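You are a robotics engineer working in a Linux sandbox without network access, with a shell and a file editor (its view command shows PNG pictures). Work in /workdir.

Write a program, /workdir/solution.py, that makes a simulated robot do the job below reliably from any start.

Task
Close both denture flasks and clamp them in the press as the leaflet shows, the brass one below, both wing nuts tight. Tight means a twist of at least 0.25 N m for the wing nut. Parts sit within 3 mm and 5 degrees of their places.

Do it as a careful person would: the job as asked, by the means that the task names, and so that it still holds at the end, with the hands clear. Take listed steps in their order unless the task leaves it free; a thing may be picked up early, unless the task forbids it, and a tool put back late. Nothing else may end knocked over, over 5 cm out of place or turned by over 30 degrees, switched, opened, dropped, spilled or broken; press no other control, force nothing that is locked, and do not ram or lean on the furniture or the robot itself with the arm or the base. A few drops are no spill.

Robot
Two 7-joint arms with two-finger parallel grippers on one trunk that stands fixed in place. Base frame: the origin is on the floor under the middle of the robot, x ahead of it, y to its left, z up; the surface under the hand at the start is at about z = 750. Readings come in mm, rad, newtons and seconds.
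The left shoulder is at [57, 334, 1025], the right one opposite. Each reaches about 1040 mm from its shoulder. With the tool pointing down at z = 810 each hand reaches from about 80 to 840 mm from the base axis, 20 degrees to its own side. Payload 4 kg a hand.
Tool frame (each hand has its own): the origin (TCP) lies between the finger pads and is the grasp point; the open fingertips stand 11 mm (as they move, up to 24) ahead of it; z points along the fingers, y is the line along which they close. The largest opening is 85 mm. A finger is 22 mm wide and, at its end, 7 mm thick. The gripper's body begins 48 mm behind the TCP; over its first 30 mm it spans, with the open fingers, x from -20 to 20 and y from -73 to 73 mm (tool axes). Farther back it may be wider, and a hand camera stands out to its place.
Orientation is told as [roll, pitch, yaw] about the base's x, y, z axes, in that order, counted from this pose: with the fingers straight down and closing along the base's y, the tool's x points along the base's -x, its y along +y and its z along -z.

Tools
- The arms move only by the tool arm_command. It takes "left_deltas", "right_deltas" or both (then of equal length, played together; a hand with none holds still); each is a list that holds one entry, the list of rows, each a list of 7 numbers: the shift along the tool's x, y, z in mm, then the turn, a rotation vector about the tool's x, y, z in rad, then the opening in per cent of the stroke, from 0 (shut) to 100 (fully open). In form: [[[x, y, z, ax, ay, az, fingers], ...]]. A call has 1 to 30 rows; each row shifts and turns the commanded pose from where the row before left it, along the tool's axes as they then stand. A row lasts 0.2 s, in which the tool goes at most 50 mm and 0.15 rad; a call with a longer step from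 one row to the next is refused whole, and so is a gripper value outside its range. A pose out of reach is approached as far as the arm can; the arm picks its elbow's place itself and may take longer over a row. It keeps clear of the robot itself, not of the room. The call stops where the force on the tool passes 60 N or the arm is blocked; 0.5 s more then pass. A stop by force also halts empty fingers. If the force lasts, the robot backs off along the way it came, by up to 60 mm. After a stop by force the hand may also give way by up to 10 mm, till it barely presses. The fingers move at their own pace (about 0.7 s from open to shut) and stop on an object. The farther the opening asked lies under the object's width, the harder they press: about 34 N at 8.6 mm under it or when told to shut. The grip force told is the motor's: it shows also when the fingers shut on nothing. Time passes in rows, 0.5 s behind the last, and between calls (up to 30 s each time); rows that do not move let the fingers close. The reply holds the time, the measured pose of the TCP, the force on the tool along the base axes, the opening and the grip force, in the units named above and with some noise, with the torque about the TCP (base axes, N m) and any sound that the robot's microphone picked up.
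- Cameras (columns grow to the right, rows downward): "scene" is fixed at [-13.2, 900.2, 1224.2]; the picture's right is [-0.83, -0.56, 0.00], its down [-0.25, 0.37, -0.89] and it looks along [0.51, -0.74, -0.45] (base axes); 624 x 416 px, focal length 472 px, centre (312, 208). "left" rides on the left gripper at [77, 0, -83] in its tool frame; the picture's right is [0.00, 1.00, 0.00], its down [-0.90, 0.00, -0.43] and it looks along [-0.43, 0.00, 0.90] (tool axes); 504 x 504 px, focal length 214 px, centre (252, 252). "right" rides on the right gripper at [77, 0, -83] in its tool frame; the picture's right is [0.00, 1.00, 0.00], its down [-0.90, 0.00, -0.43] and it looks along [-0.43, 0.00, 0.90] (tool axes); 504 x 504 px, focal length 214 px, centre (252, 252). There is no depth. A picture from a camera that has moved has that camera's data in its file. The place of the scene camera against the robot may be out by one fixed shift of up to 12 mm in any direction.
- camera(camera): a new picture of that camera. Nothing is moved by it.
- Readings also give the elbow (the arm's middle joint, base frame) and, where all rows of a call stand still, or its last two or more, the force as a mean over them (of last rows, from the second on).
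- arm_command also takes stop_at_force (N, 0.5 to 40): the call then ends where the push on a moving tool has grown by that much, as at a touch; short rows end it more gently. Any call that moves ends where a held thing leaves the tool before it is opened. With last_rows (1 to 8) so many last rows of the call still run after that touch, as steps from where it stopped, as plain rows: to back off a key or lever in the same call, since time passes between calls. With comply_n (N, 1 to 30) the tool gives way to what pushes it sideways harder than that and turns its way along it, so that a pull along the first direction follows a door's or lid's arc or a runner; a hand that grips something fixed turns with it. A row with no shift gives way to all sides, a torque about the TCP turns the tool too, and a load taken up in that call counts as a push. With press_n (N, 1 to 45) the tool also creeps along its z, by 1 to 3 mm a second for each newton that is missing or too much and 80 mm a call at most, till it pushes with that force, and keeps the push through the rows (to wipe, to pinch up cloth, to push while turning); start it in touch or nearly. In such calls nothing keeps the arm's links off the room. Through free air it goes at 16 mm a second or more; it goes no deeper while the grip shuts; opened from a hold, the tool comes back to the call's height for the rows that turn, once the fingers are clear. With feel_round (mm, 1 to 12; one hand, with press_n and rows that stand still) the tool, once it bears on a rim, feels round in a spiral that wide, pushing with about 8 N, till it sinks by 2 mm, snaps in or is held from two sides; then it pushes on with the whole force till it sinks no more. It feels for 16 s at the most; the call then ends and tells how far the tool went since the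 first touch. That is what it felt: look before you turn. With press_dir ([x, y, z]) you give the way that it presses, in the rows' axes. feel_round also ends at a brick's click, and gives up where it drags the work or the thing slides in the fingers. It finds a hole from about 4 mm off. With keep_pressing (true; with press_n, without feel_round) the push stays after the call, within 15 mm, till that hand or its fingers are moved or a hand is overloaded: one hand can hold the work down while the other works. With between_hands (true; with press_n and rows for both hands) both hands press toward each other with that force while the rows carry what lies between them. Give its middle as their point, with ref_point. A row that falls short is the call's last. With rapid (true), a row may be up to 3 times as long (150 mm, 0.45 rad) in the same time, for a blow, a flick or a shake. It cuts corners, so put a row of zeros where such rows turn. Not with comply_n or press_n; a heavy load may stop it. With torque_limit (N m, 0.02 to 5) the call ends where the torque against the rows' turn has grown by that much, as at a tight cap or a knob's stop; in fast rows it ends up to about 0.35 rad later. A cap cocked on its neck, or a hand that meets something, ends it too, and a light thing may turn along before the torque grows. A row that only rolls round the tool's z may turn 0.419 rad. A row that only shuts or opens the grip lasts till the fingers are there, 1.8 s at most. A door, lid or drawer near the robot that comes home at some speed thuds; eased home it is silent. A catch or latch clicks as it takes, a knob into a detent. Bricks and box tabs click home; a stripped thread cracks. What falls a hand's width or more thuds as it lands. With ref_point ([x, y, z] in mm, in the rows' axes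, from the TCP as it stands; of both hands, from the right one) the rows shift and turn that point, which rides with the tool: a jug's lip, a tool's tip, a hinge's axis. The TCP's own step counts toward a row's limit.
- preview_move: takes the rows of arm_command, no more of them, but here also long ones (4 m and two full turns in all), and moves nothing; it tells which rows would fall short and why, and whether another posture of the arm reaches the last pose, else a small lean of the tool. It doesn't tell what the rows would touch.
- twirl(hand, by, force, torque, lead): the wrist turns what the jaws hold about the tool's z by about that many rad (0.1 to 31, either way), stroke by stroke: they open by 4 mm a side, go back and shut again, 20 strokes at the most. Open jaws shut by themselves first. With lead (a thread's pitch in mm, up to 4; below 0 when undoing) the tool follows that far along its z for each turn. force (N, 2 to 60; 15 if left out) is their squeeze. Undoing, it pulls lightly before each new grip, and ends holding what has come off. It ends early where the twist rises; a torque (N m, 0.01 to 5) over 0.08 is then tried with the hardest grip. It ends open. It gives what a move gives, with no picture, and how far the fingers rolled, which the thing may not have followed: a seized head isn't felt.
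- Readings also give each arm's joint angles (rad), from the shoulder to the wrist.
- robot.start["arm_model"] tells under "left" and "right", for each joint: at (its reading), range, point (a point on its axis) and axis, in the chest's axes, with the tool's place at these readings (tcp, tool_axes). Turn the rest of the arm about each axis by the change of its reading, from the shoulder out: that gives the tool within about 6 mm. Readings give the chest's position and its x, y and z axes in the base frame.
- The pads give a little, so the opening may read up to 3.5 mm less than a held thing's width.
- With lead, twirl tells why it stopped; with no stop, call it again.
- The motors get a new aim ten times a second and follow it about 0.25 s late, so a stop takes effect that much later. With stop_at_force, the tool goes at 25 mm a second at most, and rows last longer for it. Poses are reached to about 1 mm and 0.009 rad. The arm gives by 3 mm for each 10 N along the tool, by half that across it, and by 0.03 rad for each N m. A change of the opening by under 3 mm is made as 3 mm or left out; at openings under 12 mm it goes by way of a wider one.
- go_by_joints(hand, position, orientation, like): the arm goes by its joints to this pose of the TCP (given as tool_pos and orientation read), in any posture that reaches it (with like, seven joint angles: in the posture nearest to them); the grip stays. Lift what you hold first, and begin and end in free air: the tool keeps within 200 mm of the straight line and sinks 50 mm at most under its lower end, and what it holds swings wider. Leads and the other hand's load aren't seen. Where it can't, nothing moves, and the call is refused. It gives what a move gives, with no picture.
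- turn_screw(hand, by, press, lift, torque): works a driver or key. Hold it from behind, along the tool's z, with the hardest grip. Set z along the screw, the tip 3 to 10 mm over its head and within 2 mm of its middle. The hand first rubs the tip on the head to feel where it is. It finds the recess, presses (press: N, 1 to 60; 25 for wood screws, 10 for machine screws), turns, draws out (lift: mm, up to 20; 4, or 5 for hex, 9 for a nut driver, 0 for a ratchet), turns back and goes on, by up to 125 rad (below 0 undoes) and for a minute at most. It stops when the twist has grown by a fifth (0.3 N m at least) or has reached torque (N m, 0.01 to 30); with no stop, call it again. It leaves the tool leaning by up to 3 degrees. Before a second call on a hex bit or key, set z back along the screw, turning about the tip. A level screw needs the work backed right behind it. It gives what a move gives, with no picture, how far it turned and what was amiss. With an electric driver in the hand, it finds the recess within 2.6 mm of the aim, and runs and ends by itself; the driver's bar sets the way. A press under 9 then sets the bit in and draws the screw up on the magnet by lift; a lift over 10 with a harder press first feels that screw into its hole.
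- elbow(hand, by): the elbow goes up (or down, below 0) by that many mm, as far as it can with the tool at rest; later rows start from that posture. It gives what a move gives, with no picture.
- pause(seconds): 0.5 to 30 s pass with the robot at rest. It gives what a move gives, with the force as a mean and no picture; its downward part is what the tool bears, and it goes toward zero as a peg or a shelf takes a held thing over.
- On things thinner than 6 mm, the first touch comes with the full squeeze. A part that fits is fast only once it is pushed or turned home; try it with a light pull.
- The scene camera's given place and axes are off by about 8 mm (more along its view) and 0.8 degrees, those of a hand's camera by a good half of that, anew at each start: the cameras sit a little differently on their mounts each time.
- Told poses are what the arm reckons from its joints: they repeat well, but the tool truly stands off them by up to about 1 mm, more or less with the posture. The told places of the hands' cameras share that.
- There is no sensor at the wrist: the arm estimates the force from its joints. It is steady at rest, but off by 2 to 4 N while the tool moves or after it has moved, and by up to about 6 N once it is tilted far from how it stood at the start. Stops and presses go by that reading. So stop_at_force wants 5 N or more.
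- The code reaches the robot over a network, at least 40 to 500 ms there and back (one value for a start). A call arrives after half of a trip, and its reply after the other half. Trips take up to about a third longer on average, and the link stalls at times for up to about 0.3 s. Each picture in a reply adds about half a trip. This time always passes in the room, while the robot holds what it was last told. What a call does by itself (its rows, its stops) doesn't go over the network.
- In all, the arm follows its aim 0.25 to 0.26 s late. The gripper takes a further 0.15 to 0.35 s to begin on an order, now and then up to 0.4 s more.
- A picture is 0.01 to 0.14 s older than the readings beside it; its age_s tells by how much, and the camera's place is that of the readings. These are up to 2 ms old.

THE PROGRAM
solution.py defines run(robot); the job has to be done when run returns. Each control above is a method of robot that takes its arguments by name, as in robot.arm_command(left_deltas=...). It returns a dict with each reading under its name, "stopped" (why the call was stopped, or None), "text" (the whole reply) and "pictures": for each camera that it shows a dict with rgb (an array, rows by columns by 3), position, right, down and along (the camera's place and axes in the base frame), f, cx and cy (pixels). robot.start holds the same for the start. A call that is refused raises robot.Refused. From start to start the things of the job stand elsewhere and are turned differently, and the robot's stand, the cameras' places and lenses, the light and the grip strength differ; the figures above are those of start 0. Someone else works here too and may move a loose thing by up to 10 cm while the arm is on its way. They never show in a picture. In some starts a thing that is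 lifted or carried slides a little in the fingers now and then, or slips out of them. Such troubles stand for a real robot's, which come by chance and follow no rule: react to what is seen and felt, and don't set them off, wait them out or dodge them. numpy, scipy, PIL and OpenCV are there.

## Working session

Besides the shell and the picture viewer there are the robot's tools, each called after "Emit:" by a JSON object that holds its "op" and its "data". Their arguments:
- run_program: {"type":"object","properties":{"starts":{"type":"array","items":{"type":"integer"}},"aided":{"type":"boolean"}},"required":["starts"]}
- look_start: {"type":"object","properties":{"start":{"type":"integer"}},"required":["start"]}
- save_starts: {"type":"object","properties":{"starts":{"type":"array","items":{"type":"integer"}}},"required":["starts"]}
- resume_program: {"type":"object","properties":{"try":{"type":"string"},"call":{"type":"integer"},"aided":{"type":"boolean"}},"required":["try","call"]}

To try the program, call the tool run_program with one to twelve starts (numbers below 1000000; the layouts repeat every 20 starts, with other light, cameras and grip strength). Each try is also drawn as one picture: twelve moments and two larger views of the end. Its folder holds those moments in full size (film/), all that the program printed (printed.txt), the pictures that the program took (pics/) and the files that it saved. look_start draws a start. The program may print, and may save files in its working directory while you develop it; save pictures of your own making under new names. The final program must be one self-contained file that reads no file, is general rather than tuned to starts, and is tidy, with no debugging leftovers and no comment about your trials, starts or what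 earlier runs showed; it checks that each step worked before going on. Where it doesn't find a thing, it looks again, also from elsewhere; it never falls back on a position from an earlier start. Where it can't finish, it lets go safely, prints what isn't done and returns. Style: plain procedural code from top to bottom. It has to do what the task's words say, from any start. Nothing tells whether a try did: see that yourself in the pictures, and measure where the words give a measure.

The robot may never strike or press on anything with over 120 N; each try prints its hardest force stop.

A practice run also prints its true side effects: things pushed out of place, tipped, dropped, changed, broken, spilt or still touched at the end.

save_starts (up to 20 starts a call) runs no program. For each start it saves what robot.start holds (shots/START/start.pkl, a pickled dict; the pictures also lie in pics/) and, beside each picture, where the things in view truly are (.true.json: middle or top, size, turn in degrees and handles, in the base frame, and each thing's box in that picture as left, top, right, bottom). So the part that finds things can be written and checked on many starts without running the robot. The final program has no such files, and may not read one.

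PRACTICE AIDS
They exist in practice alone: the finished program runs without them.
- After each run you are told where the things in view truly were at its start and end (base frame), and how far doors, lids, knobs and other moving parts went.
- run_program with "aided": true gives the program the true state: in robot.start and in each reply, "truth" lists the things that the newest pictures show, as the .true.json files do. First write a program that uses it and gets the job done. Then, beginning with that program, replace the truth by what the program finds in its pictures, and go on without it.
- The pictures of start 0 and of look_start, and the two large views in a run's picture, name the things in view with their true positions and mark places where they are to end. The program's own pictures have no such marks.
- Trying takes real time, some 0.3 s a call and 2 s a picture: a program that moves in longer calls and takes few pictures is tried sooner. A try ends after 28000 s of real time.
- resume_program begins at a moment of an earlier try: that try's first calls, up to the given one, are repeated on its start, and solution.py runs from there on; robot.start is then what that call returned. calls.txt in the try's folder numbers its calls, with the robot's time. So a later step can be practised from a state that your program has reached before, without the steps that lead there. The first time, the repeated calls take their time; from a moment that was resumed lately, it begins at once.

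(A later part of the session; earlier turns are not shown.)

Emit:
{"op": "run_program", "data": {"starts": [158,159,160,161,162,163,164,165,166,167,168,169]}}

```text
start 158: the program ran to its end; ended at 1142 s after 443 calls; force stops 0; side effects: none; picture: runs/061_start158/film.png
truly, at the start (base frame, mm): flask press middle [477.0, 53.0, 843.0], turned -114.0 degrees; brass flask bottom middle [288.0, 438.0, 778.0], turned 13.0 degrees; brass flask ring middle [467.0, 461.0, 775.0], turned -13.0 degrees; brass flask lid middle [479.0, 260.0, 766.0], turned -9.0 degrees; alloy flask bottom middle [301.0, -196.0, 778.0], turned 74.0 degrees; alloy flask ring middle [505.0, -160.0, 775.0], turned 12.0 degrees; alloy flask lid middle [559.0, -317.0, 765.0], turned -50.0 degrees; pressure bar middle [398.0, -368.0, 763.0], turned 48.0 degrees; press spring middle [400.0, 286.0, 769.0], turned 132.0 degrees; press spring middle [273.0, 56.0, 761.0], turned -114.0 degrees; wing nut middle [338.0, 57.0, 763.0], turned -107.0 degrees; wing nut middle [300.0, 204.0, 760.0], turned -10.0 degrees; right flask board middle [390.0, -224.0, 758.0], turned -90.0 degrees; left flask board middle [408.0, 358.0, 760.0], turned -95.0 degrees; flask press leaflet middle [740.0, 31.0, 883.0], turned -97.0 degrees
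truly, at the end (base frame, mm): flask press middle [477.0, 53.0, 843.0], turned -114.0 degrees; brass flask bottom middle [478.0, 52.0, 786.0], turned -115.0 degrees; brass flask ring middle [478.0, 52.0, 807.0], turned -115.0 degrees; brass flask lid middle [478.0, 52.0, 826.0], turned 66.0 degrees; alloy flask bottom middle [478.0, 52.0, 848.0], turned -114.0 degrees; alloy flask ring middle [477.0, 53.0, 869.0], turned 66.0 degrees; alloy flask lid middle [478.0, 52.0, 888.0], turned -114.0 degrees; pressure bar middle [478.0, 52.0, 896.0], turned 66.0 degrees; press spring middle [505.0, 112.0, 913.0], turned 125.0 degrees; press spring middle [450.0, -8.0, 913.0], turned -134.0 degrees; wing nut middle [505.0, 113.0, 937.0], turned 45.0 degrees; wing nut middle [450.0, -7.0, 936.0], turned -4.0 degrees; left flask board middle [408.0, 358.0, 760.0], turned -95.0 degrees; right flask board middle [390.0, -224.0, 758.0], turned -90.0 degrees
Both flasks are clamped in the press and both nuts are tight.

start 159: the program ran to its end; ended at 2062 s after 804 calls; force stops 0; side effects: none; picture: runs/061_start159/film.png
truly, at the start (base frame, mm): flask press middle [591.0, 62.0, 843.0], turned -77.0 degrees; brass flask bottom middle [458.0, 528.0, 775.0], turned 127.0 degrees; brass flask ring middle [616.0, 535.0, 773.0], turned -17.0 degrees; brass flask lid middle [430.0, 127.0, 758.0], turned 170.0 degrees; alloy flask bottom middle [445.0, -162.0, 778.0], turned 30.0 degrees; alloy flask ring middle [633.0, -142.0, 775.0], turned -53.0 degrees; alloy flask lid middle [695.0, -303.0, 766.0], turned 46.0 degrees; pressure bar middle [431.0, -363.0, 764.0], turned -62.0 degrees; press spring middle [372.0, 413.0, 761.0], turned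 103.0 degrees; press spring middle [462.0, -29.0, 761.0], turned 126.0 degrees; wing nut middle [667.0, 286.0, 771.0], turned 105.0 degrees; wing nut middle [552.0, 235.0, 771.0], turned -99.0 degrees; right flask board middle [563.0, -234.0, 758.0], turned -88.0 degrees; left flask board middle [567.0, 368.0, 760.0], turned -88.0 degrees
truly, at the end (base frame, mm): flask press middle [593.0, 65.0, 843.0], turned -79.0 degrees; brass flask bottom middle [593.0, 65.0, 786.0], turned -79.0 degrees; brass flask ring middle [593.0, 64.0, 807.0], turned -79.0 degrees; brass flask lid middle [593.0, 65.0, 826.0], turned -79.0 degrees; alloy flask bottom middle [593.0, 64.0, 848.0], turned -79.0 degrees; alloy flask ring middle [593.0, 64.0, 869.0], turned -79.0 degrees; alloy flask lid middle [593.0, 64.0, 888.0], turned 101.0 degrees; pressure bar middle [593.0, 64.0, 896.0], turned -79.0 degrees; press spring middle [606.0, -1.0, 912.0], turned 114.0 degrees; press spring middle [580.0, 131.0, 913.0], turned -174.0 degrees; wing nut middle [605.0, 0.0, 936.0], turned 101.0 degrees; wing nut middle [580.0, 129.0, 937.0], turned -76.0 degrees; left flask board middle [567.0, 368.0, 760.0], turned -88.0 degrees; right flask board middle [563.0, -234.0, 758.0], turned -88.0 degrees
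brass bottom: it has slipped out of the fingers
first spring: it has been moved
first nut: it has slipped out of the fingers
first nut: it is stuck
first nut: it has turned in the fingers
first nut: it has turned in the fingers
first nut: it has turned in the fingers
first nut: it does not go into its place
first nut: it does not go into its place
Both flasks are clamped in the press and both nuts are tight.

start 160: the program ran to its end; ended at 568 s after 159 calls; force stops 0; side effects: none; picture: runs/061_start160/film.png
truly, at the start (base frame, mm): flask press middle [455.0, 115.0, 843.0], turned -90.0 degrees; brass flask bottom middle [318.0, 453.0, 778.0], turned -89.0 degrees; brass flask ring middle [574.0, 505.0, 772.0], turned -12.0 degrees; brass flask lid middle [461.0, 314.0, 766.0], turned 17.0 degrees; alloy flask bottom middle [295.0, 126.0, 770.0], turned -40.0 degrees; alloy flask ring middle [279.0, -65.0, 775.0], turned -4.0 degrees; alloy flask lid middle [524.0, -237.0, 766.0], turned -108.0 degrees; pressure bar middle [314.0, -260.0, 770.0], turned 114.0 degrees; press spring middle [380.0, 562.0, 761.0], turned 32.0 degrees; press spring middle [566.0, 44.0, 761.0], turned 133.0 degrees; wing nut middle [297.0, 557.0, 759.0], turned 12.0 degrees; wing nut middle [363.0, 246.0, 771.0], turned -69.0 degrees; right flask board middle [412.0, -157.0, 758.0], turned -94.0 degrees; left flask board middle [403.0, 384.0, 760.0], turned -89.0 degrees; flask press leaflet middle [739.0, 102.0, 883.0], turned -91.0 degrees
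truly, at the end (base frame, mm): flask press middle [455.0, 115.0, 843.0], turned -90.0 degrees; brass flask bottom middle [429.0, 98.0, 790.0], turned -93.0 degrees; brass flask ring middle [574.0, 505.0, 772.0], turned -12.0 degrees; brass flask lid middle [461.0, 314.0, 766.0], turned 17.0 degrees; alloy flask bottom middle [295.0, 126.0, 770.0], turned -40.0 degrees; alloy flask ring middle [279.0, -65.0, 775.0], turned -4.0 degrees; alloy flask lid middle [524.0, -237.0, 766.0], turned -108.0 degrees; pressure bar middle [314.0, -260.0, 770.0], turned 114.0 degrees; press spring middle [380.0, 562.0, 761.0], turned 32.0 degrees; press spring middle [566.0, 44.0, 761.0], turned 133.0 degrees; wing nut middle [297.0, 557.0, 759.0], turned 12.0 degrees; wing nut middle [363.0, 246.0, 771.0], turned -69.0 degrees; left flask board middle [403.0, 384.0, 760.0], turned -89.0 degrees; right flask board middle [412.0, -157.0, 758.0], turned -94.0 degrees
brass bottom: it has slipped out of the fingers
brass bottom: there is no way to take it
brass bottom: there is no way to take it
brass bottom: there is no way to take it
brass bottom: there is no way to take it
brass bottom: there is no way to take it
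brass bottom: there is no way to take it
brass bottom: there is no way to take it
brass bottom: there is no way to take it
brass bottom: there is no way to take it
Stopped: the brass bottom could not be put in place. Not done: brass bottom, brass ring, brass lid, alloy bottom, alloy ring, alloy lid, bar, first spring, second spring, first nut, second nut, tightening the nuts.

start 161: the program ran to its end; ended at 1193 s after 451 calls; force stops 0; side effects: none; picture: runs/061_start161/film.png
truly, at the start (base frame, mm): flask press middle [516.0, 96.0, 843.0], turned -85.0 degrees; brass flask bottom middle [314.0, 481.0, 778.0], turned 165.0 degrees; brass flask ring middle [522.0, 508.0, 775.0], turned 38.0 degrees; brass flask lid middle [528.0, 271.0, 766.0], turned 90.0 degrees; alloy flask bottom middle [307.0, -132.0, 778.0], turned -170.0 degrees; alloy flask ring middle [521.0, -155.0, 775.0], turned -156.0 degrees; alloy flask lid middle [503.0, -335.0, 766.0], turned -66.0 degrees; pressure bar middle [330.0, -341.0, 766.0], turned -108.0 degrees; press spring middle [408.0, 229.0, 760.0], turned 175.0 degrees; press spring middle [348.0, 58.0, 761.0], turned -125.0 degrees; wing nut middle [362.0, 352.0, 771.0], turned -170.0 degrees; wing nut middle [327.0, 213.0, 763.0], turned -58.0 degrees; right flask board middle [458.0, -196.0, 758.0], turned -87.0 degrees; left flask board middle [455.0, 390.0, 760.0], turned -90.0 degrees; flask press leaflet middle [757.0, 139.0, 883.0], turned -88.0 degrees
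truly, at the end (base frame, mm): flask press middle [516.0, 96.0, 843.0], turned -85.0 degrees; brass flask bottom middle [516.0, 96.0, 786.0], turned -85.0 degrees; brass flask ring middle [517.0, 95.0, 807.0], turned -85.0 degrees; brass flask lid middle [516.0, 95.0, 826.0], turned 95.0 degrees; alloy flask bottom middle [517.0, 96.0, 848.0], turned -85.0 degrees; alloy flask ring middle [517.0, 95.0, 869.0], turned 95.0 degrees; alloy flask lid middle [517.0, 95.0, 888.0], turned 96.0 degrees; pressure bar middle [516.0, 96.0, 896.0], turned -85.0 degrees; press spring middle [522.0, 29.0, 913.0], turned 163.0 degrees; press spring middle [510.0, 161.0, 913.0], turned -122.0 degrees; wing nut middle [510.0, 161.0, 937.0], turned 179.0 degrees; wing nut middle [522.0, 30.0, 937.0], turned 27.0 degrees; left flask board middle [455.0, 390.0, 760.0], turned -90.0 degrees; right flask board middle [458.0, -196.0, 758.0], turned -87.0 degrees
second spring: left hand out of reach, approached as far as the arm can
Both flasks are clamped in the press and both nuts are tight.

start 162: the program ran to its end; ended at 1028 s after 443 calls; force stops 0; side effects: none; picture: runs/061_start162/film.png
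truly, at the start (base frame, mm): flask press middle [588.0, 64.0, 843.0], turned -99.0 degrees; brass flask bottom middle [332.0, 472.0, 778.0], turned -167.0 degrees; brass flask ring middle [571.0, 419.0, 775.0], turned -94.0 degrees; brass flask lid middle [570.0, 278.0, 766.0], turned -94.0 degrees; alloy flask bottom middle [381.0, -170.0, 778.0], turned 58.0 degrees; alloy flask ring middle [571.0, -119.0, 775.0], turned -34.0 degrees; alloy flask lid middle [586.0, -288.0, 766.0], turned 175.0 degrees; pressure bar middle [389.0, -338.0, 767.0], turned 81.0 degrees; press spring middle [746.0, 407.0, 761.0], turned 39.0 degrees; press spring middle [579.0, 182.0, 760.0], turned 170.0 degrees; wing nut middle [445.0, 121.0, 763.0], turned 85.0 degrees; wing nut middle [445.0, 31.0, 763.0], turned 112.0 degrees; right flask board middle [505.0, -210.0, 758.0], turned -90.0 degrees; left flask board middle [482.0, 355.0, 760.0], turned -94.0 degrees
truly, at the end (base frame, mm): flask press middle [588.0, 64.0, 843.0], turned -99.0 degrees; brass flask bottom middle [588.0, 63.0, 786.0], turned -99.0 degrees; brass flask ring middle [588.0, 64.0, 807.0], turned -99.0 degrees; brass flask lid middle [588.0, 64.0, 826.0], turned -99.0 degrees; alloy flask bottom middle [588.0, 64.0, 848.0], turned -99.0 degrees; alloy flask ring middle [588.0, 64.0, 869.0], turned -99.0 degrees; alloy flask lid middle [588.0, 64.0, 888.0], turned -99.0 degrees; pressure bar middle [588.0, 64.0, 896.0], turned -99.0 degrees; press spring middle [597.0, 129.0, 912.0], turned 45.0 degrees; press spring middle [576.0, -1.0, 913.0], turned 64.0 degrees; wing nut middle [577.0, -1.0, 937.0], turned 108.0 degrees; wing nut middle [598.0, 129.0, 936.0], turned 82.0 degrees; left flask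 board middle [482.0, 355.0, 760.0], turned -94.0 degrees; right flask board middle [505.0, -210.0, 758.0], turned -90.0 degrees
second spring: it does not lie right
Both flasks are clamped in the press and both nuts are tight.

start 163: the program ran to its end; ended at 1212 s after 440 calls; force stops 0; side effects: none; picture: runs/061_start163/film.png
truly, at the start (base frame, mm): flask press middle [443.0, 113.0, 843.0], turned -91.0 degrees; brass flask bottom middle [277.0, 523.0, 778.0], turned 38.0 degrees; brass flask ring middle [589.0, 470.0, 772.0], turned -22.0 degrees; brass flask lid middle [499.0, 320.0, 766.0], turned -90.0 degrees; alloy flask bottom middle [297.0, -65.0, 778.0], turned 15.0 degrees; alloy flask ring middle [472.0, -113.0, 775.0], turned 105.0 degrees; alloy flask lid middle [539.0, -292.0, 765.0], turned -60.0 degrees; pressure bar middle [399.0, -291.0, 763.0], turned 93.0 degrees; press spring middle [332.0, 216.0, 761.0], turned -87.0 degrees; press spring middle [320.0, 53.0, 761.0], turned 10.0 degrees; wing nut middle [332.0, 162.0, 763.0], turned 101.0 degrees; wing nut middle [422.0, 583.0, 763.0], turned -84.0 degrees; right flask board middle [400.0, -145.0, 758.0], turned -91.0 degrees; left flask board middle [405.0, 390.0, 760.0], turned -90.0 degrees; flask press leaflet middle [729.0, 132.0, 883.0], turned -92.0 degrees
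truly, at the end (base frame, mm): flask press middle [443.0, 113.0, 843.0], turned -91.0 degrees; brass flask bottom middle [444.0, 113.0, 786.0], turned -92.0 degrees; brass flask ring middle [444.0, 112.0, 807.0], turned -92.0 degrees; brass flask lid middle [444.0, 112.0, 826.0], turned -91.0 degrees; alloy flask bottom middle [444.0, 113.0, 848.0], turned -91.0 degrees; alloy flask ring middle [444.0, 113.0, 869.0], turned 89.0 degrees; alloy flask lid middle [444.0, 113.0, 888.0], turned -91.0 degrees; pressure bar middle [444.0, 113.0, 896.0], turned -91.0 degrees; press spring middle [445.0, 178.0, 913.0], turned -100.0 degrees; press spring middle [442.0, 46.0, 913.0], turned -103.0 degrees; wing nut middle [442.0, 47.0, 937.0], turned -171.0 degrees; wing nut middle [445.0, 179.0, 937.0], turned -50.0 degrees; left flask board middle [405.0, 390.0, 760.0], turned -90.0 degrees; right flask board middle [400.0, -145.0, 758.0], turned -91.0 degrees; flask press leaflet middle [729.0, 132.0, 883.0], turned -92.0 degrees
alloy bottom: it has slipped out of the fingers
Both flasks are clamped in the press and both nuts are tight.

start 164: the program ran to its end; ended at 1053 s after 419 calls; force stops 0; side effects: none; picture: runs/061_start164/film.png
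truly, at the start (base frame, mm): flask press middle [464.0, 102.0, 843.0], turned -97.0 degrees; brass flask bottom middle [281.0, 246.0, 778.0], turned -109.0 degrees; brass flask ring middle [579.0, 486.0, 774.0], turned -102.0 degrees; brass flask lid middle [472.0, 292.0, 766.0], turned 0.0 degrees; alloy flask bottom middle [299.0, 12.0, 775.0], turned 90.0 degrees; alloy flask ring middle [532.0, -115.0, 775.0], turned 3.0 degrees; alloy flask lid middle [519.0, -290.0, 766.0], turned 76.0 degrees; pressure bar middle [328.0, -224.0, 770.0], turned 123.0 degrees; press spring middle [479.0, 420.0, 769.0], turned 132.0 degrees; press spring middle [571.0, 134.0, 761.0], turned -133.0 degrees; wing nut middle [248.0, 92.0, 763.0], turned -157.0 degrees; wing nut middle [350.0, 560.0, 763.0], turned -159.0 degrees; right flask board middle [400.0, -167.0, 758.0], turned -94.0 degrees; left flask board middle [405.0, 390.0, 760.0], turned -90.0 degrees; flask press leaflet middle [711.0, 147.0, 883.0], turned -89.0 degrees
truly, at the end (base frame, mm): flask press middle [464.0, 102.0, 843.0], turned -97.0 degrees; brass flask bottom middle [464.0, 102.0, 786.0], turned -97.0 degrees; brass flask ring middle [465.0, 102.0, 807.0], turned -97.0 degrees; brass flask lid middle [465.0, 102.0, 826.0], turned 83.0 degrees; alloy flask bottom middle [464.0, 102.0, 848.0], turned -97.0 degrees; alloy flask ring middle [465.0, 102.0, 869.0], turned 83.0 degrees; alloy flask lid middle [464.0, 102.0, 888.0], turned 83.0 degrees; pressure bar middle [464.0, 102.0, 896.0], turned -97.0 degrees; press spring middle [472.0, 168.0, 913.0], turned 128.0 degrees; press spring middle [456.0, 36.0, 912.0], turned -145.0 degrees; wing nut middle [456.0, 37.0, 936.0], turned -110.0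 degrees; wing nut middle [472.0, 168.0, 937.0], turned -138.0 degrees; left flask board middle [405.0, 390.0, 760.0], turned -90.0 degrees; right flask board middle [400.0, -167.0, 758.0], turned -94.0 degrees; flask press leaflet middle [711.0, 147.0, 883.0], turned -89.0 degrees
Both flasks are clamped in the press and both nuts are tight.

start 165: the program ran to its end; ended at 1115 s after 467 calls; force stops 0; side effects: none; picture: runs/061_start165/film.png
truly, at the start (base frame, mm): flask press middle [633.0, 61.0, 843.0], turned -102.0 degrees; brass flask bottom middle [485.0, 443.0, 778.0], turned 36.0 degrees; brass flask ring middle [668.0, 506.0, 772.0], turned 70.0 degrees; brass flask lid middle [617.0, 235.0, 766.0], turned 82.0 degrees; alloy flask bottom middle [457.0, -180.0, 778.0], turned -85.0 degrees; alloy flask ring middle [610.0, -157.0, 775.0], turned -104.0 degrees; alloy flask lid middle [653.0, -353.0, 766.0], turned 109.0 degrees; pressure bar middle [472.0, -347.0, 768.0], turned -108.0 degrees; press spring middle [682.0, 370.0, 769.0], turned 104.0 degrees; press spring middle [359.0, 309.0, 761.0], turned -149.0 degrees; wing nut middle [501.0, 66.0, 763.0], turned 147.0 degrees; wing nut middle [411.0, 232.0, 771.0], turned -130.0 degrees; right flask board middle [547.0, -243.0, 758.0], turned -85.0 degrees; left flask board middle [556.0, 344.0, 760.0], turned -93.0 degrees
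truly, at the end (base frame, mm): flask press middle [633.0, 61.0, 843.0], turned -102.0 degrees; brass flask bottom middle [634.0, 61.0, 786.0], turned -102.0 degrees; brass flask ring middle [634.0, 61.0, 807.0], turned -102.0 degrees; brass flask lid middle [634.0, 61.0, 826.0], turned 78.0 degrees; alloy flask bottom middle [634.0, 61.0, 848.0], turned -101.0 degrees; alloy flask ring middle [633.0, 62.0, 869.0], turned -102.0 degrees; alloy flask lid middle [634.0, 62.0, 888.0], turned 78.0 degrees; pressure bar middle [634.0, 62.0, 896.0], turned 78.0 degrees; press spring middle [647.0, 126.0, 912.0], turned 109.0 degrees; press spring middle [621.0, -3.0, 913.0], turned -175.0 degrees; wing nut middle [647.0, 126.0, 936.0], turned 106.0 degrees; wing nut middle [620.0, -3.0, 937.0], turned 38.0 degrees; left flask board middle [556.0, 344.0, 760.0], turned -93.0 degrees; right flask board middle [547.0, -243.0, 758.0], turned -85.0 degrees
first nut: it is stuck
Both flasks are clamped in the press and both nuts are tight.

start 166: the program ran to its end; ended at 1621 s after 698 calls; force stops 1, the hardest at 87 N; side effects: none; picture: runs/061_start166/film.png
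truly, at the start (base frame, mm): flask press middle [582.0, 105.0, 843.0], turned -97.0 degrees; brass flask bottom middle [342.0, 421.0, 778.0], turned -17.0 degrees; brass flask ring middle [599.0, 493.0, 775.0], turned -172.0 degrees; brass flask lid middle [580.0, 309.0, 766.0], turned 144.0 degrees; alloy flask bottom middle [388.0, -60.0, 778.0], turned -47.0 degrees; alloy flask ring middle [613.0, -83.0, 775.0], turned 75.0 degrees; alloy flask lid middle [651.0, -298.0, 766.0], turned 158.0 degrees; pressure bar middle [370.0, -229.0, 764.0], turned 92.0 degrees; press spring middle [354.0, 192.0, 761.0], turned -159.0 degrees; press spring middle [469.0, 109.0, 761.0], turned -1.0 degrees; wing nut middle [333.0, 66.0, 763.0], turned -72.0 degrees; wing nut middle [340.0, 289.0, 771.0], turned 162.0 degrees; right flask board middle [505.0, -171.0, 758.0], turned -89.0 degrees; left flask board middle [480.0, 396.0, 760.0], turned -93.0 degrees; flask press leaflet middle [822.0, 99.0, 883.0], turned -84.0 degrees
truly, at the end (base frame, mm): flask press middle [586.0, 107.0, 843.0], turned -99.0 degrees; brass flask bottom middle [586.0, 106.0, 786.0], turned -99.0 degrees; brass flask ring middle [587.0, 106.0, 807.0], turned 81.0 degrees; brass flask lid middle [587.0, 106.0, 826.0], turned 81.0 degrees; alloy flask bottom middle [588.0, 106.0, 848.0], turned -99.0 degrees; alloy flask ring middle [588.0, 106.0, 869.0], turned -99.0 degrees; alloy flask lid middle [588.0, 106.0, 888.0], turned 81.0 degrees; pressure bar middle [585.0, 107.0, 896.0], turned -99.0 degrees; press spring middle [596.0, 172.0, 913.0], turned 179.0 degrees; press spring middle [575.0, 42.0, 913.0], turned -15.0 degrees; wing nut middle [400.0, 166.0, 763.0], turned -85.0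 degrees; wing nut middle [597.0, 172.0, 946.0], turned -25.0 degrees; left flask board middle [480.0, 396.0, 760.0], turned -93.0 degrees; right flask board middle [505.0, -171.0, 758.0], turned -89.0 degrees
first nut: it has slipped out of the fingers
first nut: it is stuck
first nut: it does not go into its place
first nut: it has slipped out of the fingers
first nut: it does not go into its place
first nut: it does not go into its place
first nut: it does not go into its place
first nut: it has slipped out of the fingers
first nut: it has turned in the fingers
first nut: it does not go into its place
Stopped: the first nut could not be put in place. Not done: first nut, second nut, tightening the nuts.

start 167: the program ran to its end; ended at 1088 s after 451 calls; force stops 0; side effects: none; picture: runs/061_start167/film.png
truly, at the start (base frame, mm): flask press middle [475.0, 129.0, 843.0], turned -79.0 degrees; brass flask bottom middle [349.0, 593.0, 775.0], turned 102.0 degrees; brass flask ring middle [534.0, 543.0, 775.0], turned 102.0 degrees; brass flask lid middle [523.0, 360.0, 766.0], turned 143.0 degrees; alloy flask bottom middle [317.0, -319.0, 778.0], turned 100.0 degrees; alloy flask ring middle [541.0, -114.0, 775.0], turned -90.0 degrees; alloy flask lid middle [556.0, -317.0, 766.0], turned -132.0 degrees; pressure bar middle [430.0, -310.0, 767.0], turned 98.0 degrees; press spring middle [337.0, 460.0, 769.0], turned -76.0 degrees; press spring middle [352.0, 79.0, 761.0], turned 61.0 degrees; wing nut middle [326.0, 153.0, 763.0], turned -130.0 degrees; wing nut middle [347.0, 295.0, 771.0], turned 65.0 degrees; right flask board middle [457.0, -184.0, 758.0], turned -90.0 degrees; left flask board middle [465.0,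 429.0, 760.0], turned -91.0 degrees; flask press leaflet middle [785.0, 104.0, 883.0], turned -92.0 degrees
truly, at the end (base frame, mm): flask press middle [475.0, 129.0, 843.0], turned -79.0 degrees; brass flask bottom middle [476.0, 129.0, 786.0], turned -80.0 degrees; brass flask ring middle [476.0, 128.0, 807.0], turned 101.0 degrees; brass flask lid middle [476.0, 128.0, 826.0], turned -79.0 degrees; alloy flask bottom middle [475.0, 129.0, 848.0], turned -79.0 degrees; alloy flask ring middle [475.0, 129.0, 869.0], turned -79.0 degrees; alloy flask lid middle [475.0, 129.0, 888.0], turned -79.0 degrees; pressure bar middle [476.0, 129.0, 896.0], turned 101.0 degrees; press spring middle [463.0, 193.0, 913.0], turned -60.0 degrees; press spring middle [488.0, 63.0, 912.0], turned 55.0 degrees; wing nut middle [463.0, 194.0, 937.0], turned 64.0 degrees; wing nut middle [488.0, 64.0, 936.0], turned 73.0 degrees; left flask board middle [465.0, 429.0, 760.0], turned -91.0 degrees; right flask board middle [457.0, -184.0, 758.0], turned -90.0 degrees
brass bottom: it has slipped out of the fingers
brass lid: it has slipped out of the fingers
Both flasks are clamped in the press and both nuts are tight.

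start 168: the program ran to its end; ended at 1163 s after 458 calls; force stops 0; side effects: none; picture: runs/061_start168/film.png
truly, at the start (base frame, mm): flask press middle [495.0, 111.0, 843.0], turned -88.0 degrees; brass flask bottom middle [346.0, 448.0, 778.0], turned 72.0 degrees; brass flask ring middle [499.0, 411.0, 775.0], turned 85.0 degrees; brass flask lid middle [487.0, 273.0, 766.0], turned -69.0 degrees; alloy flask bottom middle [297.0, -89.0, 778.0], turned 76.0 degrees; alloy flask ring middle [506.0, -147.0, 775.0], turned -89.0 degrees; alloy flask lid middle [566.0, -296.0, 764.0], turned 114.0 degrees; pressure bar middle [405.0, -294.0, 765.0], turned -79.0 degrees; press spring middle [391.0, 599.0, 761.0], turned -145.0 degrees; press spring middle [329.0, 276.0, 769.0], turned 150.0 degrees; wing nut middle [243.0, 131.0, 763.0], turned -74.0 degrees; wing nut middle [302.0, 329.0, 771.0], turned -136.0 degrees; right flask board middle [419.0, -144.0, 758.0], turned -89.0 degrees; left flask board middle [405.0, 390.0, 760.0], turned -90.0 degrees; flask press leaflet middle [744.0, 110.0, 883.0], turned -93.0 degrees
truly, at the end (base frame, mm): flask press middle [495.0, 111.0, 843.0], turned -88.0 degrees; brass flask bottom middle [495.0, 111.0, 786.0], turned -89.0 degrees; brass flask ring middle [495.0, 111.0, 807.0], turned 91.0 degrees; brass flask lid middle [495.0, 111.0, 826.0], turned -89.0 degrees; alloy flask bottom middle [495.0, 111.0, 848.0], turned -88.0 degrees; alloy flask ring middle [495.0, 111.0, 869.0], turned -89.0 degrees; alloy flask lid middle [495.0, 110.0, 888.0], turned 91.0 degrees; pressure bar middle [495.0, 111.0, 896.0], turned 92.0 degrees; press spring middle [496.0, 44.0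, 912.0], turned -151.0 degrees; press spring middle [492.0, 176.0, 913.0], turned 137.0 degrees; wing nut middle [493.0, 177.0, 937.0], turned 69.0 degrees; wing nut middle [496.0, 45.0, 936.0], turned 80.0 degrees; left flask board middle [405.0, 390.0, 760.0], turned -90.0 degrees; right flask board middle [419.0, -144.0, 758.0], turned -89.0 degrees
alloy lid: it has been moved
Both flasks are clamped in the press and both nuts are tight.

start 169: the program ran to its end; ended at 1035 s after 428 calls; force stops 0; side effects: none; picture: runs/061_start169/film.png
truly, at the start (base frame, mm): flask press middle [493.0, -24.0, 843.0], turned -83.0 degrees; brass flask bottom middle [363.0, 345.0, 778.0], turned -54.0 degrees; brass flask ring middle [587.0, 354.0, 775.0], turned -55.0 degrees; brass flask lid middle [570.0, 192.0, 766.0], turned 25.0 degrees; alloy flask bottom middle [321.0, -40.0, 770.0], turned 51.0 degrees; alloy flask ring middle [332.0, -268.0, 775.0], turned 70.0 degrees; alloy flask lid middle [602.0, -382.0, 766.0], turned 110.0 degrees; pressure bar middle [357.0, -494.0, 766.0], turned -60.0 degrees; press spring middle [476.0, 175.0, 769.0], turned -167.0 degrees; press spring middle [625.0, -88.0, 761.0], turned 179.0 degrees; wing nut middle [298.0, 82.0, 763.0], turned 71.0 degrees; wing nut middle [270.0, 195.0, 763.0], turned 115.0 degrees; right flask board middle [444.0, -343.0, 758.0], turned -87.0 degrees; left flask board middle [455.0, 240.0, 760.0], turned -90.0 degrees; flask press leaflet middle [760.0, -30.0, 883.0], turned -89.0 degrees
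truly, at the end (base frame, mm): flask press middle [493.0, -24.0, 843.0], turned -83.0 degrees; brass flask bottom middle [494.0, -25.0, 786.0], turned -83.0 degrees; brass flask ring middle [494.0, -25.0, 807.0], turned -83.0 degrees; brass flask lid middle [494.0, -24.0, 826.0], turned 97.0 degrees; alloy flask bottom middle [494.0, -25.0, 848.0], turned -84.0 degrees; alloy flask ring middle [494.0, -24.0, 869.0], turned 97.0 degrees; alloy flask lid middle [494.0, -24.0, 888.0], turned 97.0 degrees; pressure bar middle [493.0, -24.0, 896.0], turned -83.0 degrees; press spring middle [502.0, -91.0, 913.0], turned -173.0 degrees; press spring middle [485.0, 41.0, 913.0], turned 174.0 degrees; wing nut middle [501.0, -90.0, 937.0], turned 16.0 degrees; wing nut middle [486.0, 41.0, 937.0], turned 76.0 degrees; right flask board middle [444.0, -343.0, 758.0], turned -87.0 degrees; left flask board middle [455.0, 240.0, 760.0], turned -90.0 degrees
Both flasks are clamped in the press and both nuts are tight.
```

```bash
cd /workdir && ls runs/061_start166 runs/061_start166/pics | tr '\n' ' ' | cut -c1-1500; echo; head -3 runs/061_start166/calls.txt | cut -c1-400; wc -l runs/061_start166/calls.txt
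```

```text
runs/061_start166: calls.txt film film.png pics printed.txt solution.py  runs/061_start166/pics: 000_left.json 000_left.png 000_right.json 000_right.png 000_scene.json 000_scene.png 006_left.json 006_left.png 009_left.json 009_left.png 011_left.json 011_left.png 014_left.json 014_left.png 019_right.json 019_right.png 022_right.json 022_right.png 025_right.json 025_right.png 028_right.json 028_right.png 030_right.json 030_right.png 033_right.json 033_right.png 039_left.json 039_left.png 041_left.json 041_left.png 044_left.json 044_left.png 047_left.json 047_left.png 049_left.json 049_left.png 053_left.json 053_left.png 058_left.json 058_left.png 061_left.json 061_left.png 064_left.json 064_left.png 068_left.json 068_left.png 072_left.json 072_left.png 074_left.json 074_left.png 078_left.json 078_left.png 083_left.json 083_left.png 087_left.json 087_left.png 090_left.json 090_left.png 093_left.json 093_left.png 097_left.json 097_left.png 099_left.json 099_left.png 103_left.json 103_left.png 109_left.json 109_left.png 111_left.json 111_left.png 115_left.json 115_left.png 118_left.json 118_left.png 121_left.json 121_left.png 124_left.json 124_left.png 127_left.json 127_left.png 132_left.json 132_left.png 134_left.json 134_left.png 137_left.json 137_left.png 141_left.json 141_left.png 144_left.json 144_left.png 146_left.json 146_left.png 150_left.json 150_left.png 154_left.json 154_left.png 158_left.json 158_left.png 161_left.json 161_left.png 164_left.json 164_left.png 169_right.

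1 7.8 s go_by_joints
2 16.1 s go_by_joints
3 19.3 s arm_command
698 runs/061_start166/calls.txt
```

View /workdir/runs/061_start160/film.png

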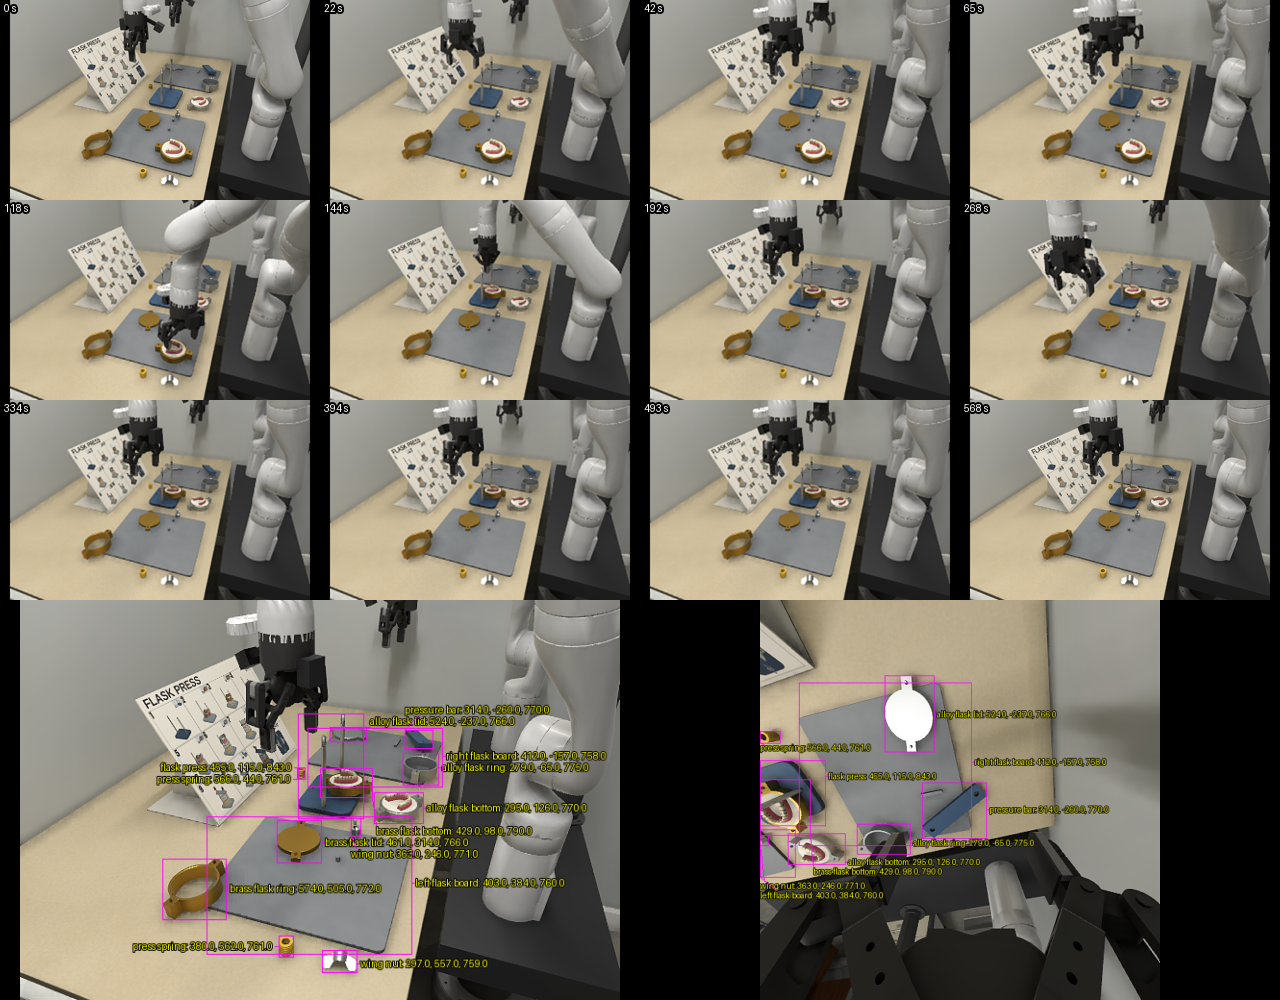

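```bash
cd /workdir && python3 - <<'E'
import glob,cv2,numpy as np
fs=sorted(glob.glob('runs/061_start166/pics/*_left.png')+glob.glob('runs/061_start166/pics/*_right.png'))
fs=[f for f in fs if int(f.split('/')[-1][:3])>=270][:48]
ims=[]
for f in fs:
    im=cv2.resize(cv2.imread(f)[40:420,62:442],(220,220),interpolation=cv2.INTER_AREA); cv2.putText(im,f.split('/')[-1][:5],(3,16),0,.55,(0,0,255),2); ims.append(im)
while len(ims)%8: ims.append(np.zeros_like(ims[0]))
cv2.imwrite('view/a.png',np.vstack([np.hstack(ims[i:i+8]) for i in range(0,len(ims),8)]))
E
sed -n 270,345p runs/061_start166/calls.txt | tr '\n' ';' | cut -c1-2500
```

```text
270 689.8 s arm_command;271 690.0 s camera;272 691.2 s arm_command;273 693.3 s arm_command;274 693.5 s camera;275 710.8 s arm_command;276 711.0 s camera;277 717.3 s arm_command;278 718.2 s arm_command;279 719.1 s arm_command;280 720.9 s arm_command;281 721.8 s arm_command;282 722.7 s arm_command;283 724.0 s arm_command;284 726.1 s arm_command;285 729.8 s arm_command;286 731.5 s arm_command;287 731.6 s camera;288 734.6 s arm_command;289 734.8 s camera;290 737.8 s arm_command;291 738.0 s camera;292 744.6 s arm_command;293 744.8 s camera;294 749.5 s arm_command;295 751.5 s go_by_joints;296 756.0 s arm_command;297 756.2 s camera;298 759.2 s arm_command;299 759.4 s camera;300 765.9 s arm_command;301 766.0 s camera;302 773.8 s arm_command;303 774.7 s go_by_joints;304 778.4 s arm_command;305 778.6 s camera;306 782.6 s arm_command;307 782.8 s camera;308 787.0 s arm_command;309 790.0 s arm_command;310 790.2 s camera;311 793.9 s arm_command;312 795.4 s arm_command;313 797.2 s arm_command;314 797.4 s camera;315 802.4 s arm_command;316 806.5 s arm_command;317 806.6 s camera;318 808.0 s arm_command;319 809.6 s arm_command;320 809.8 s camera;321 820.5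 s arm_command;322 820.7 s camera;323 822.7 s arm_command;324 822.9 s camera;325 824.4 s arm_command;326 824.6 s camera;327 826.0 s arm_command;328 827.6 s arm_command;329 827.8 s camera;330 845.4 s arm_command;331 845.6 s camera;332 846.9 s arm_command;333 847.0 s camera;334 848.8 s arm_command;335 849.0 s camera;336 850.4 s arm_command;337 851.9 s arm_command;338 852.1 s camera;339 866.4 s arm_command;340 866.6 s camera;341 867.8 s arm_command;342 868.0 s camera;343 869.7 s arm_command;344 869.9 s camera;345 871.2 s arm_command;
```

View /workdir/view/a.png

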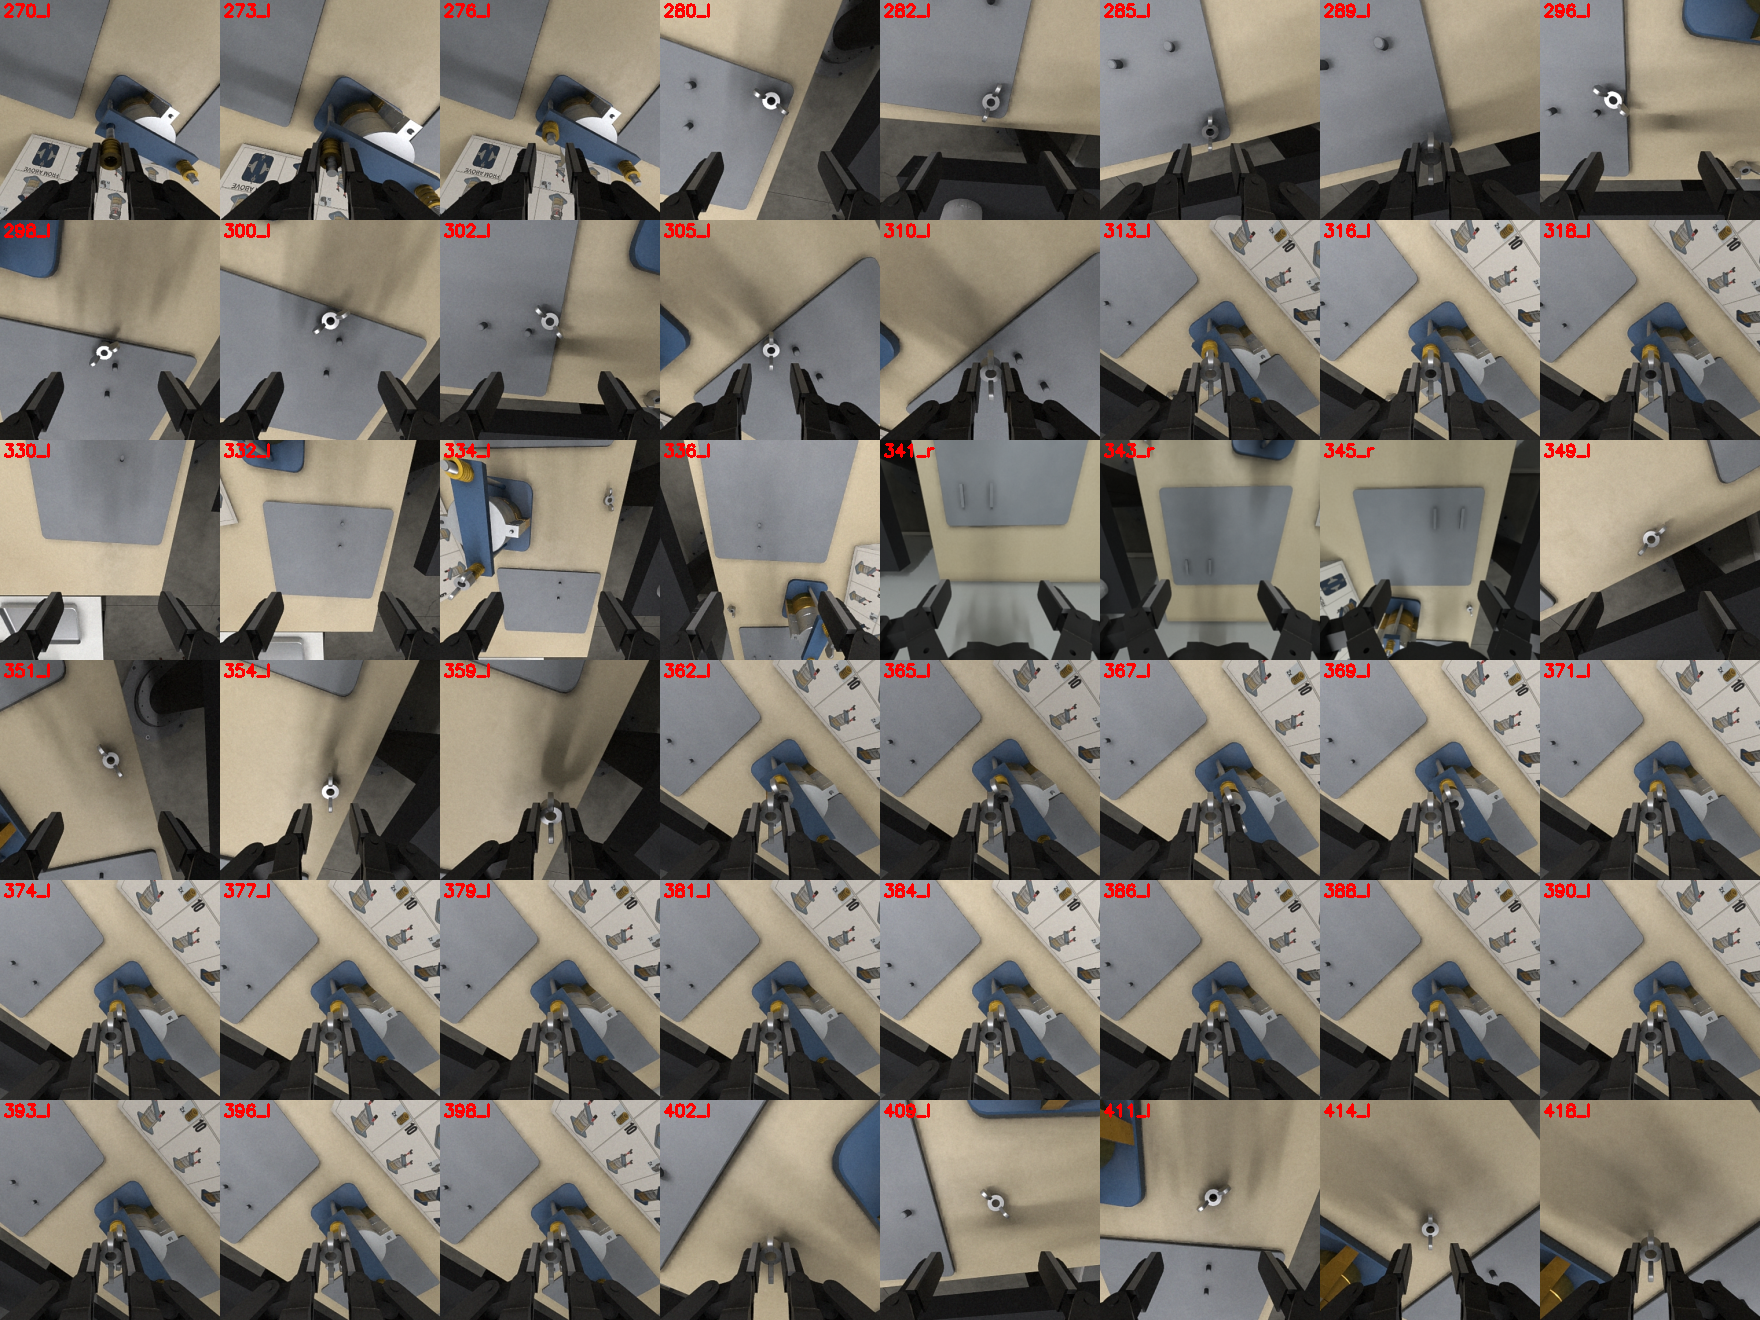

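```bash
cd /workdir && grep -h "is_fast" runs/05[3-9]*/log.txt runs/060*/log.txt | python3 -c "
import sys,re
T=[];F=[]
for l in sys.stdin:
    n=[float(x) for x in re.findall(r'-?\d+\.?\d*',l.split('is_fast')[1].replace('np.float64',''))]
    (T if 'True' in l else F).append((round(n[0]-n[2],1),n[1],n[3]))
print(len(T),sorted(T)[-25:]); print(len(F),sorted(F))
"; grep -h -B1 -A1 "see_in_press" runs/0[56]*/log.txt | grep -A1 see_in_press | grep -B1 "inspect == .*\(nut\|spring\)" | grep -v "^--" | paste - - | cut -c1-150 | head -50; awk '$2>135 && $2<160' runs/061_start160/calls.txt
```

```text
28 [(0.0, -12.8, -6.4), (0.0, -11.9, -6.8), (0.0, -10.9, -6.2), (0.0, -10.6, -6.7), (0.0, -10.5, -4.3), (0.0, -10.3, -6.2), (0.0, -10.3, -4.3), (0.0, -10.2, -5.8), (0.0, -10.0, -5.7), (0.0, -9.9, -4.6), (0.0, -9.8, -4.3), (0.0, -9.4, -4.1), (0.0, -9.3, -5.0), (0.0, -8.6, -3.0), (0.0, -8.5, -2.0), (0.0, -8.4, -3.3), (0.0, -6.9, -2.1), (0.0, -6.6, -2.7), (0.0, -5.9, 0.1), (0.0, -5.8, -1.6), (0.1, -9.3, -5.2), (0.1, -8.8, -2.2), (0.1, -8.1, -3.5), (0.2, -0.3, 4.2), (3.6, -3.4, -2.5)]
1 [(0.0, 2.0, 7.1)]
[618] see_in_press False m0.29 	[618] inspect == second spring v82 FAIL s0.16 m0.50 err[  -0.1 -132.     0. ] t0/0 
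[692] see_in_press False m0.24 	[692] inspect == second spring v93 FAIL s0.22 m0.53 err[   0.  -132.3    0. ] t0/0 
[762] see_in_press False m0.26 	[762] inspect == second spring v104 FAIL s0.16 m0.54 err[  -0.1 -132.4   -0. ] t0/0 
[832] see_in_press False m0.26 	[832] inspect == second spring v115 FAIL s0.25 m0.54 err[   0.3 -132.4   -0. ] t0/0 
[977] see_in_press True m0.55 	[977] inspect == second nut v102 ok s0.42 m0.55 err[-0.7  1.1 -1.2] y-1 t5/0 
[1424] see_in_press True m0.54 	[1424] inspect == second nut v158 ok s0.50 m0.54 err[0.4 0.2 1.4] y-1 t2/0 
[619] see_in_press True m0.53 	[619] inspect == first nut v90 ok s0.49 m0.53 err[-0.4 -0.9  0.7] y0 t3/0 
[970] see_in_press False m0.25 	[970] inspect == second spring v134 FAIL s0.00 m0.64 err[ -22.6 -129.     0. ] t0/0 
[985] see_in_press False m0.28 	[985] inspect == second spring v138 FAIL s0.16 m0.56 err[ -22.6 -129.     0. ] t0/0 
[1040] see_in_press False m0.23 	[1040] inspect == second spring v147 FAIL s0.12 m0.62 err[ -24.2 -129.5   -0. ] t0/0 
[1093] see_in_press False m0.17 	[1093] inspect == second spring v156 FAIL s0.33 m0.67 err[ -23.1 -129.3   -0. ] t0/0 
[1145] see_in_press False m0.22 	[1145] inspect == second spring v165 FAIL s0.21 m0.67 err[ -24.2 -129.9   -0. ] t0/0 
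[875] see_in_press True m0.67 	[875] inspect == first spring v125 ok s0.37 m0.67 err[0.2 0.9 0.8] t1/0 
[972] see_in_press False m0.26 	[972] inspect == second spring v2 FAIL s0.18 m0.70 err[ -22.6 -129.     0. ] t0/0 
[988] see_in_press False m0.28 	[988] inspect == second spring v6 FAIL s0.11 m0.73 err[ -22.6 -129.     0. ] t0/0 
[996] see_in_press False m0.30 	[996] inspect == second spring v8 FAIL s0.00 m0.66 err[ -22.6 -129.     0. ] t0/0 
[812] see_in_press True m0.60 	[812] inspect == second nut v92 ok s0.54 m0.60 err[-0.3  0.6 -0.4] y-1 t1/0 
[739] see_in_press False m0.22 	[739] inspect == first spring v108 FAIL s0.28 m0.60 err[-22.4 -49.3 152. ] t0/0 
[756] see_in_press False m0.23 	[756] inspect == first spring v112 FAIL s0.37 m0.56 err[-22.4 -49.3 152. ] t0/0 
[991] see_in_press False m0.31 	[991] inspect == second spring v152 FAIL s0.12 m0.52 err[  -7.3 -132.5   37.3] t1/0 
[997] see_in_press False m0.29 	[997] inspect == second spring v154 FAIL s0.35 m0.60 err[  -0.2 -134.5   -0. ] t0/0 
[1004] see_in_press False m0.26 	[1004] inspect == second spring v156 FAIL s0.14 m0.70 err[  -0.6 -133.7   -0. ] t0/0 
[1032] see_in_press False m0.22 	[1042] inspect == first spring v129 ok s0.74 m0.74 err[-0.5 -0.9  0. ] t0/180 cpu4
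[1141] see_in_press False m0.27 	[1141] inspect == second spring v143 FAIL s0.10 m0.64 err[ -22.7 -129.8   -0. ] t0/180 
[1001] see_in_press False m0.22 	[1001] inspect == first nut v143 FAIL s0.17 m0.24 err[130.5   1.9 183. ] y21 t0/0 cpu6
[1267] see_in_press False m0.40 	[1267] inspect == second nut v164 FAIL s0.26 m0.26 err[ -22.1 -129.8    8. ] y35 t0/0 cpu10
[1342] see_in_press False m0.44 	[1358] inspect == second nut v177 FAIL s0.22 m0.22 err[  67.7 -223.  -175. ] y45 t10/0 cpu12
[1421] see_in_press False m0.43 	[1421] inspect == second nut v186 FAIL s0.25 m0.25 err[ -22.3 -130.     8. ] y35 t0/0 cpu8
[1520] see_in_press False m0.40 	[1520] inspect == second nut v199 FAIL s0.12 m0.24 err[ -22.1 -130.     8. ] y35 t0/0 cpu10
40 135.1 s arm_command
41 136.8 s arm_command
42 138.6 s arm_command
43 138.7 s camera
44 144.4 s arm_command
45 146.0 s arm_command
46 147.9 s arm_command
47 152.4 s arm_command
48 153.4 s arm_command
49 153.5 s camera
50 158.2 s arm_command
51 158.3 s camera
```

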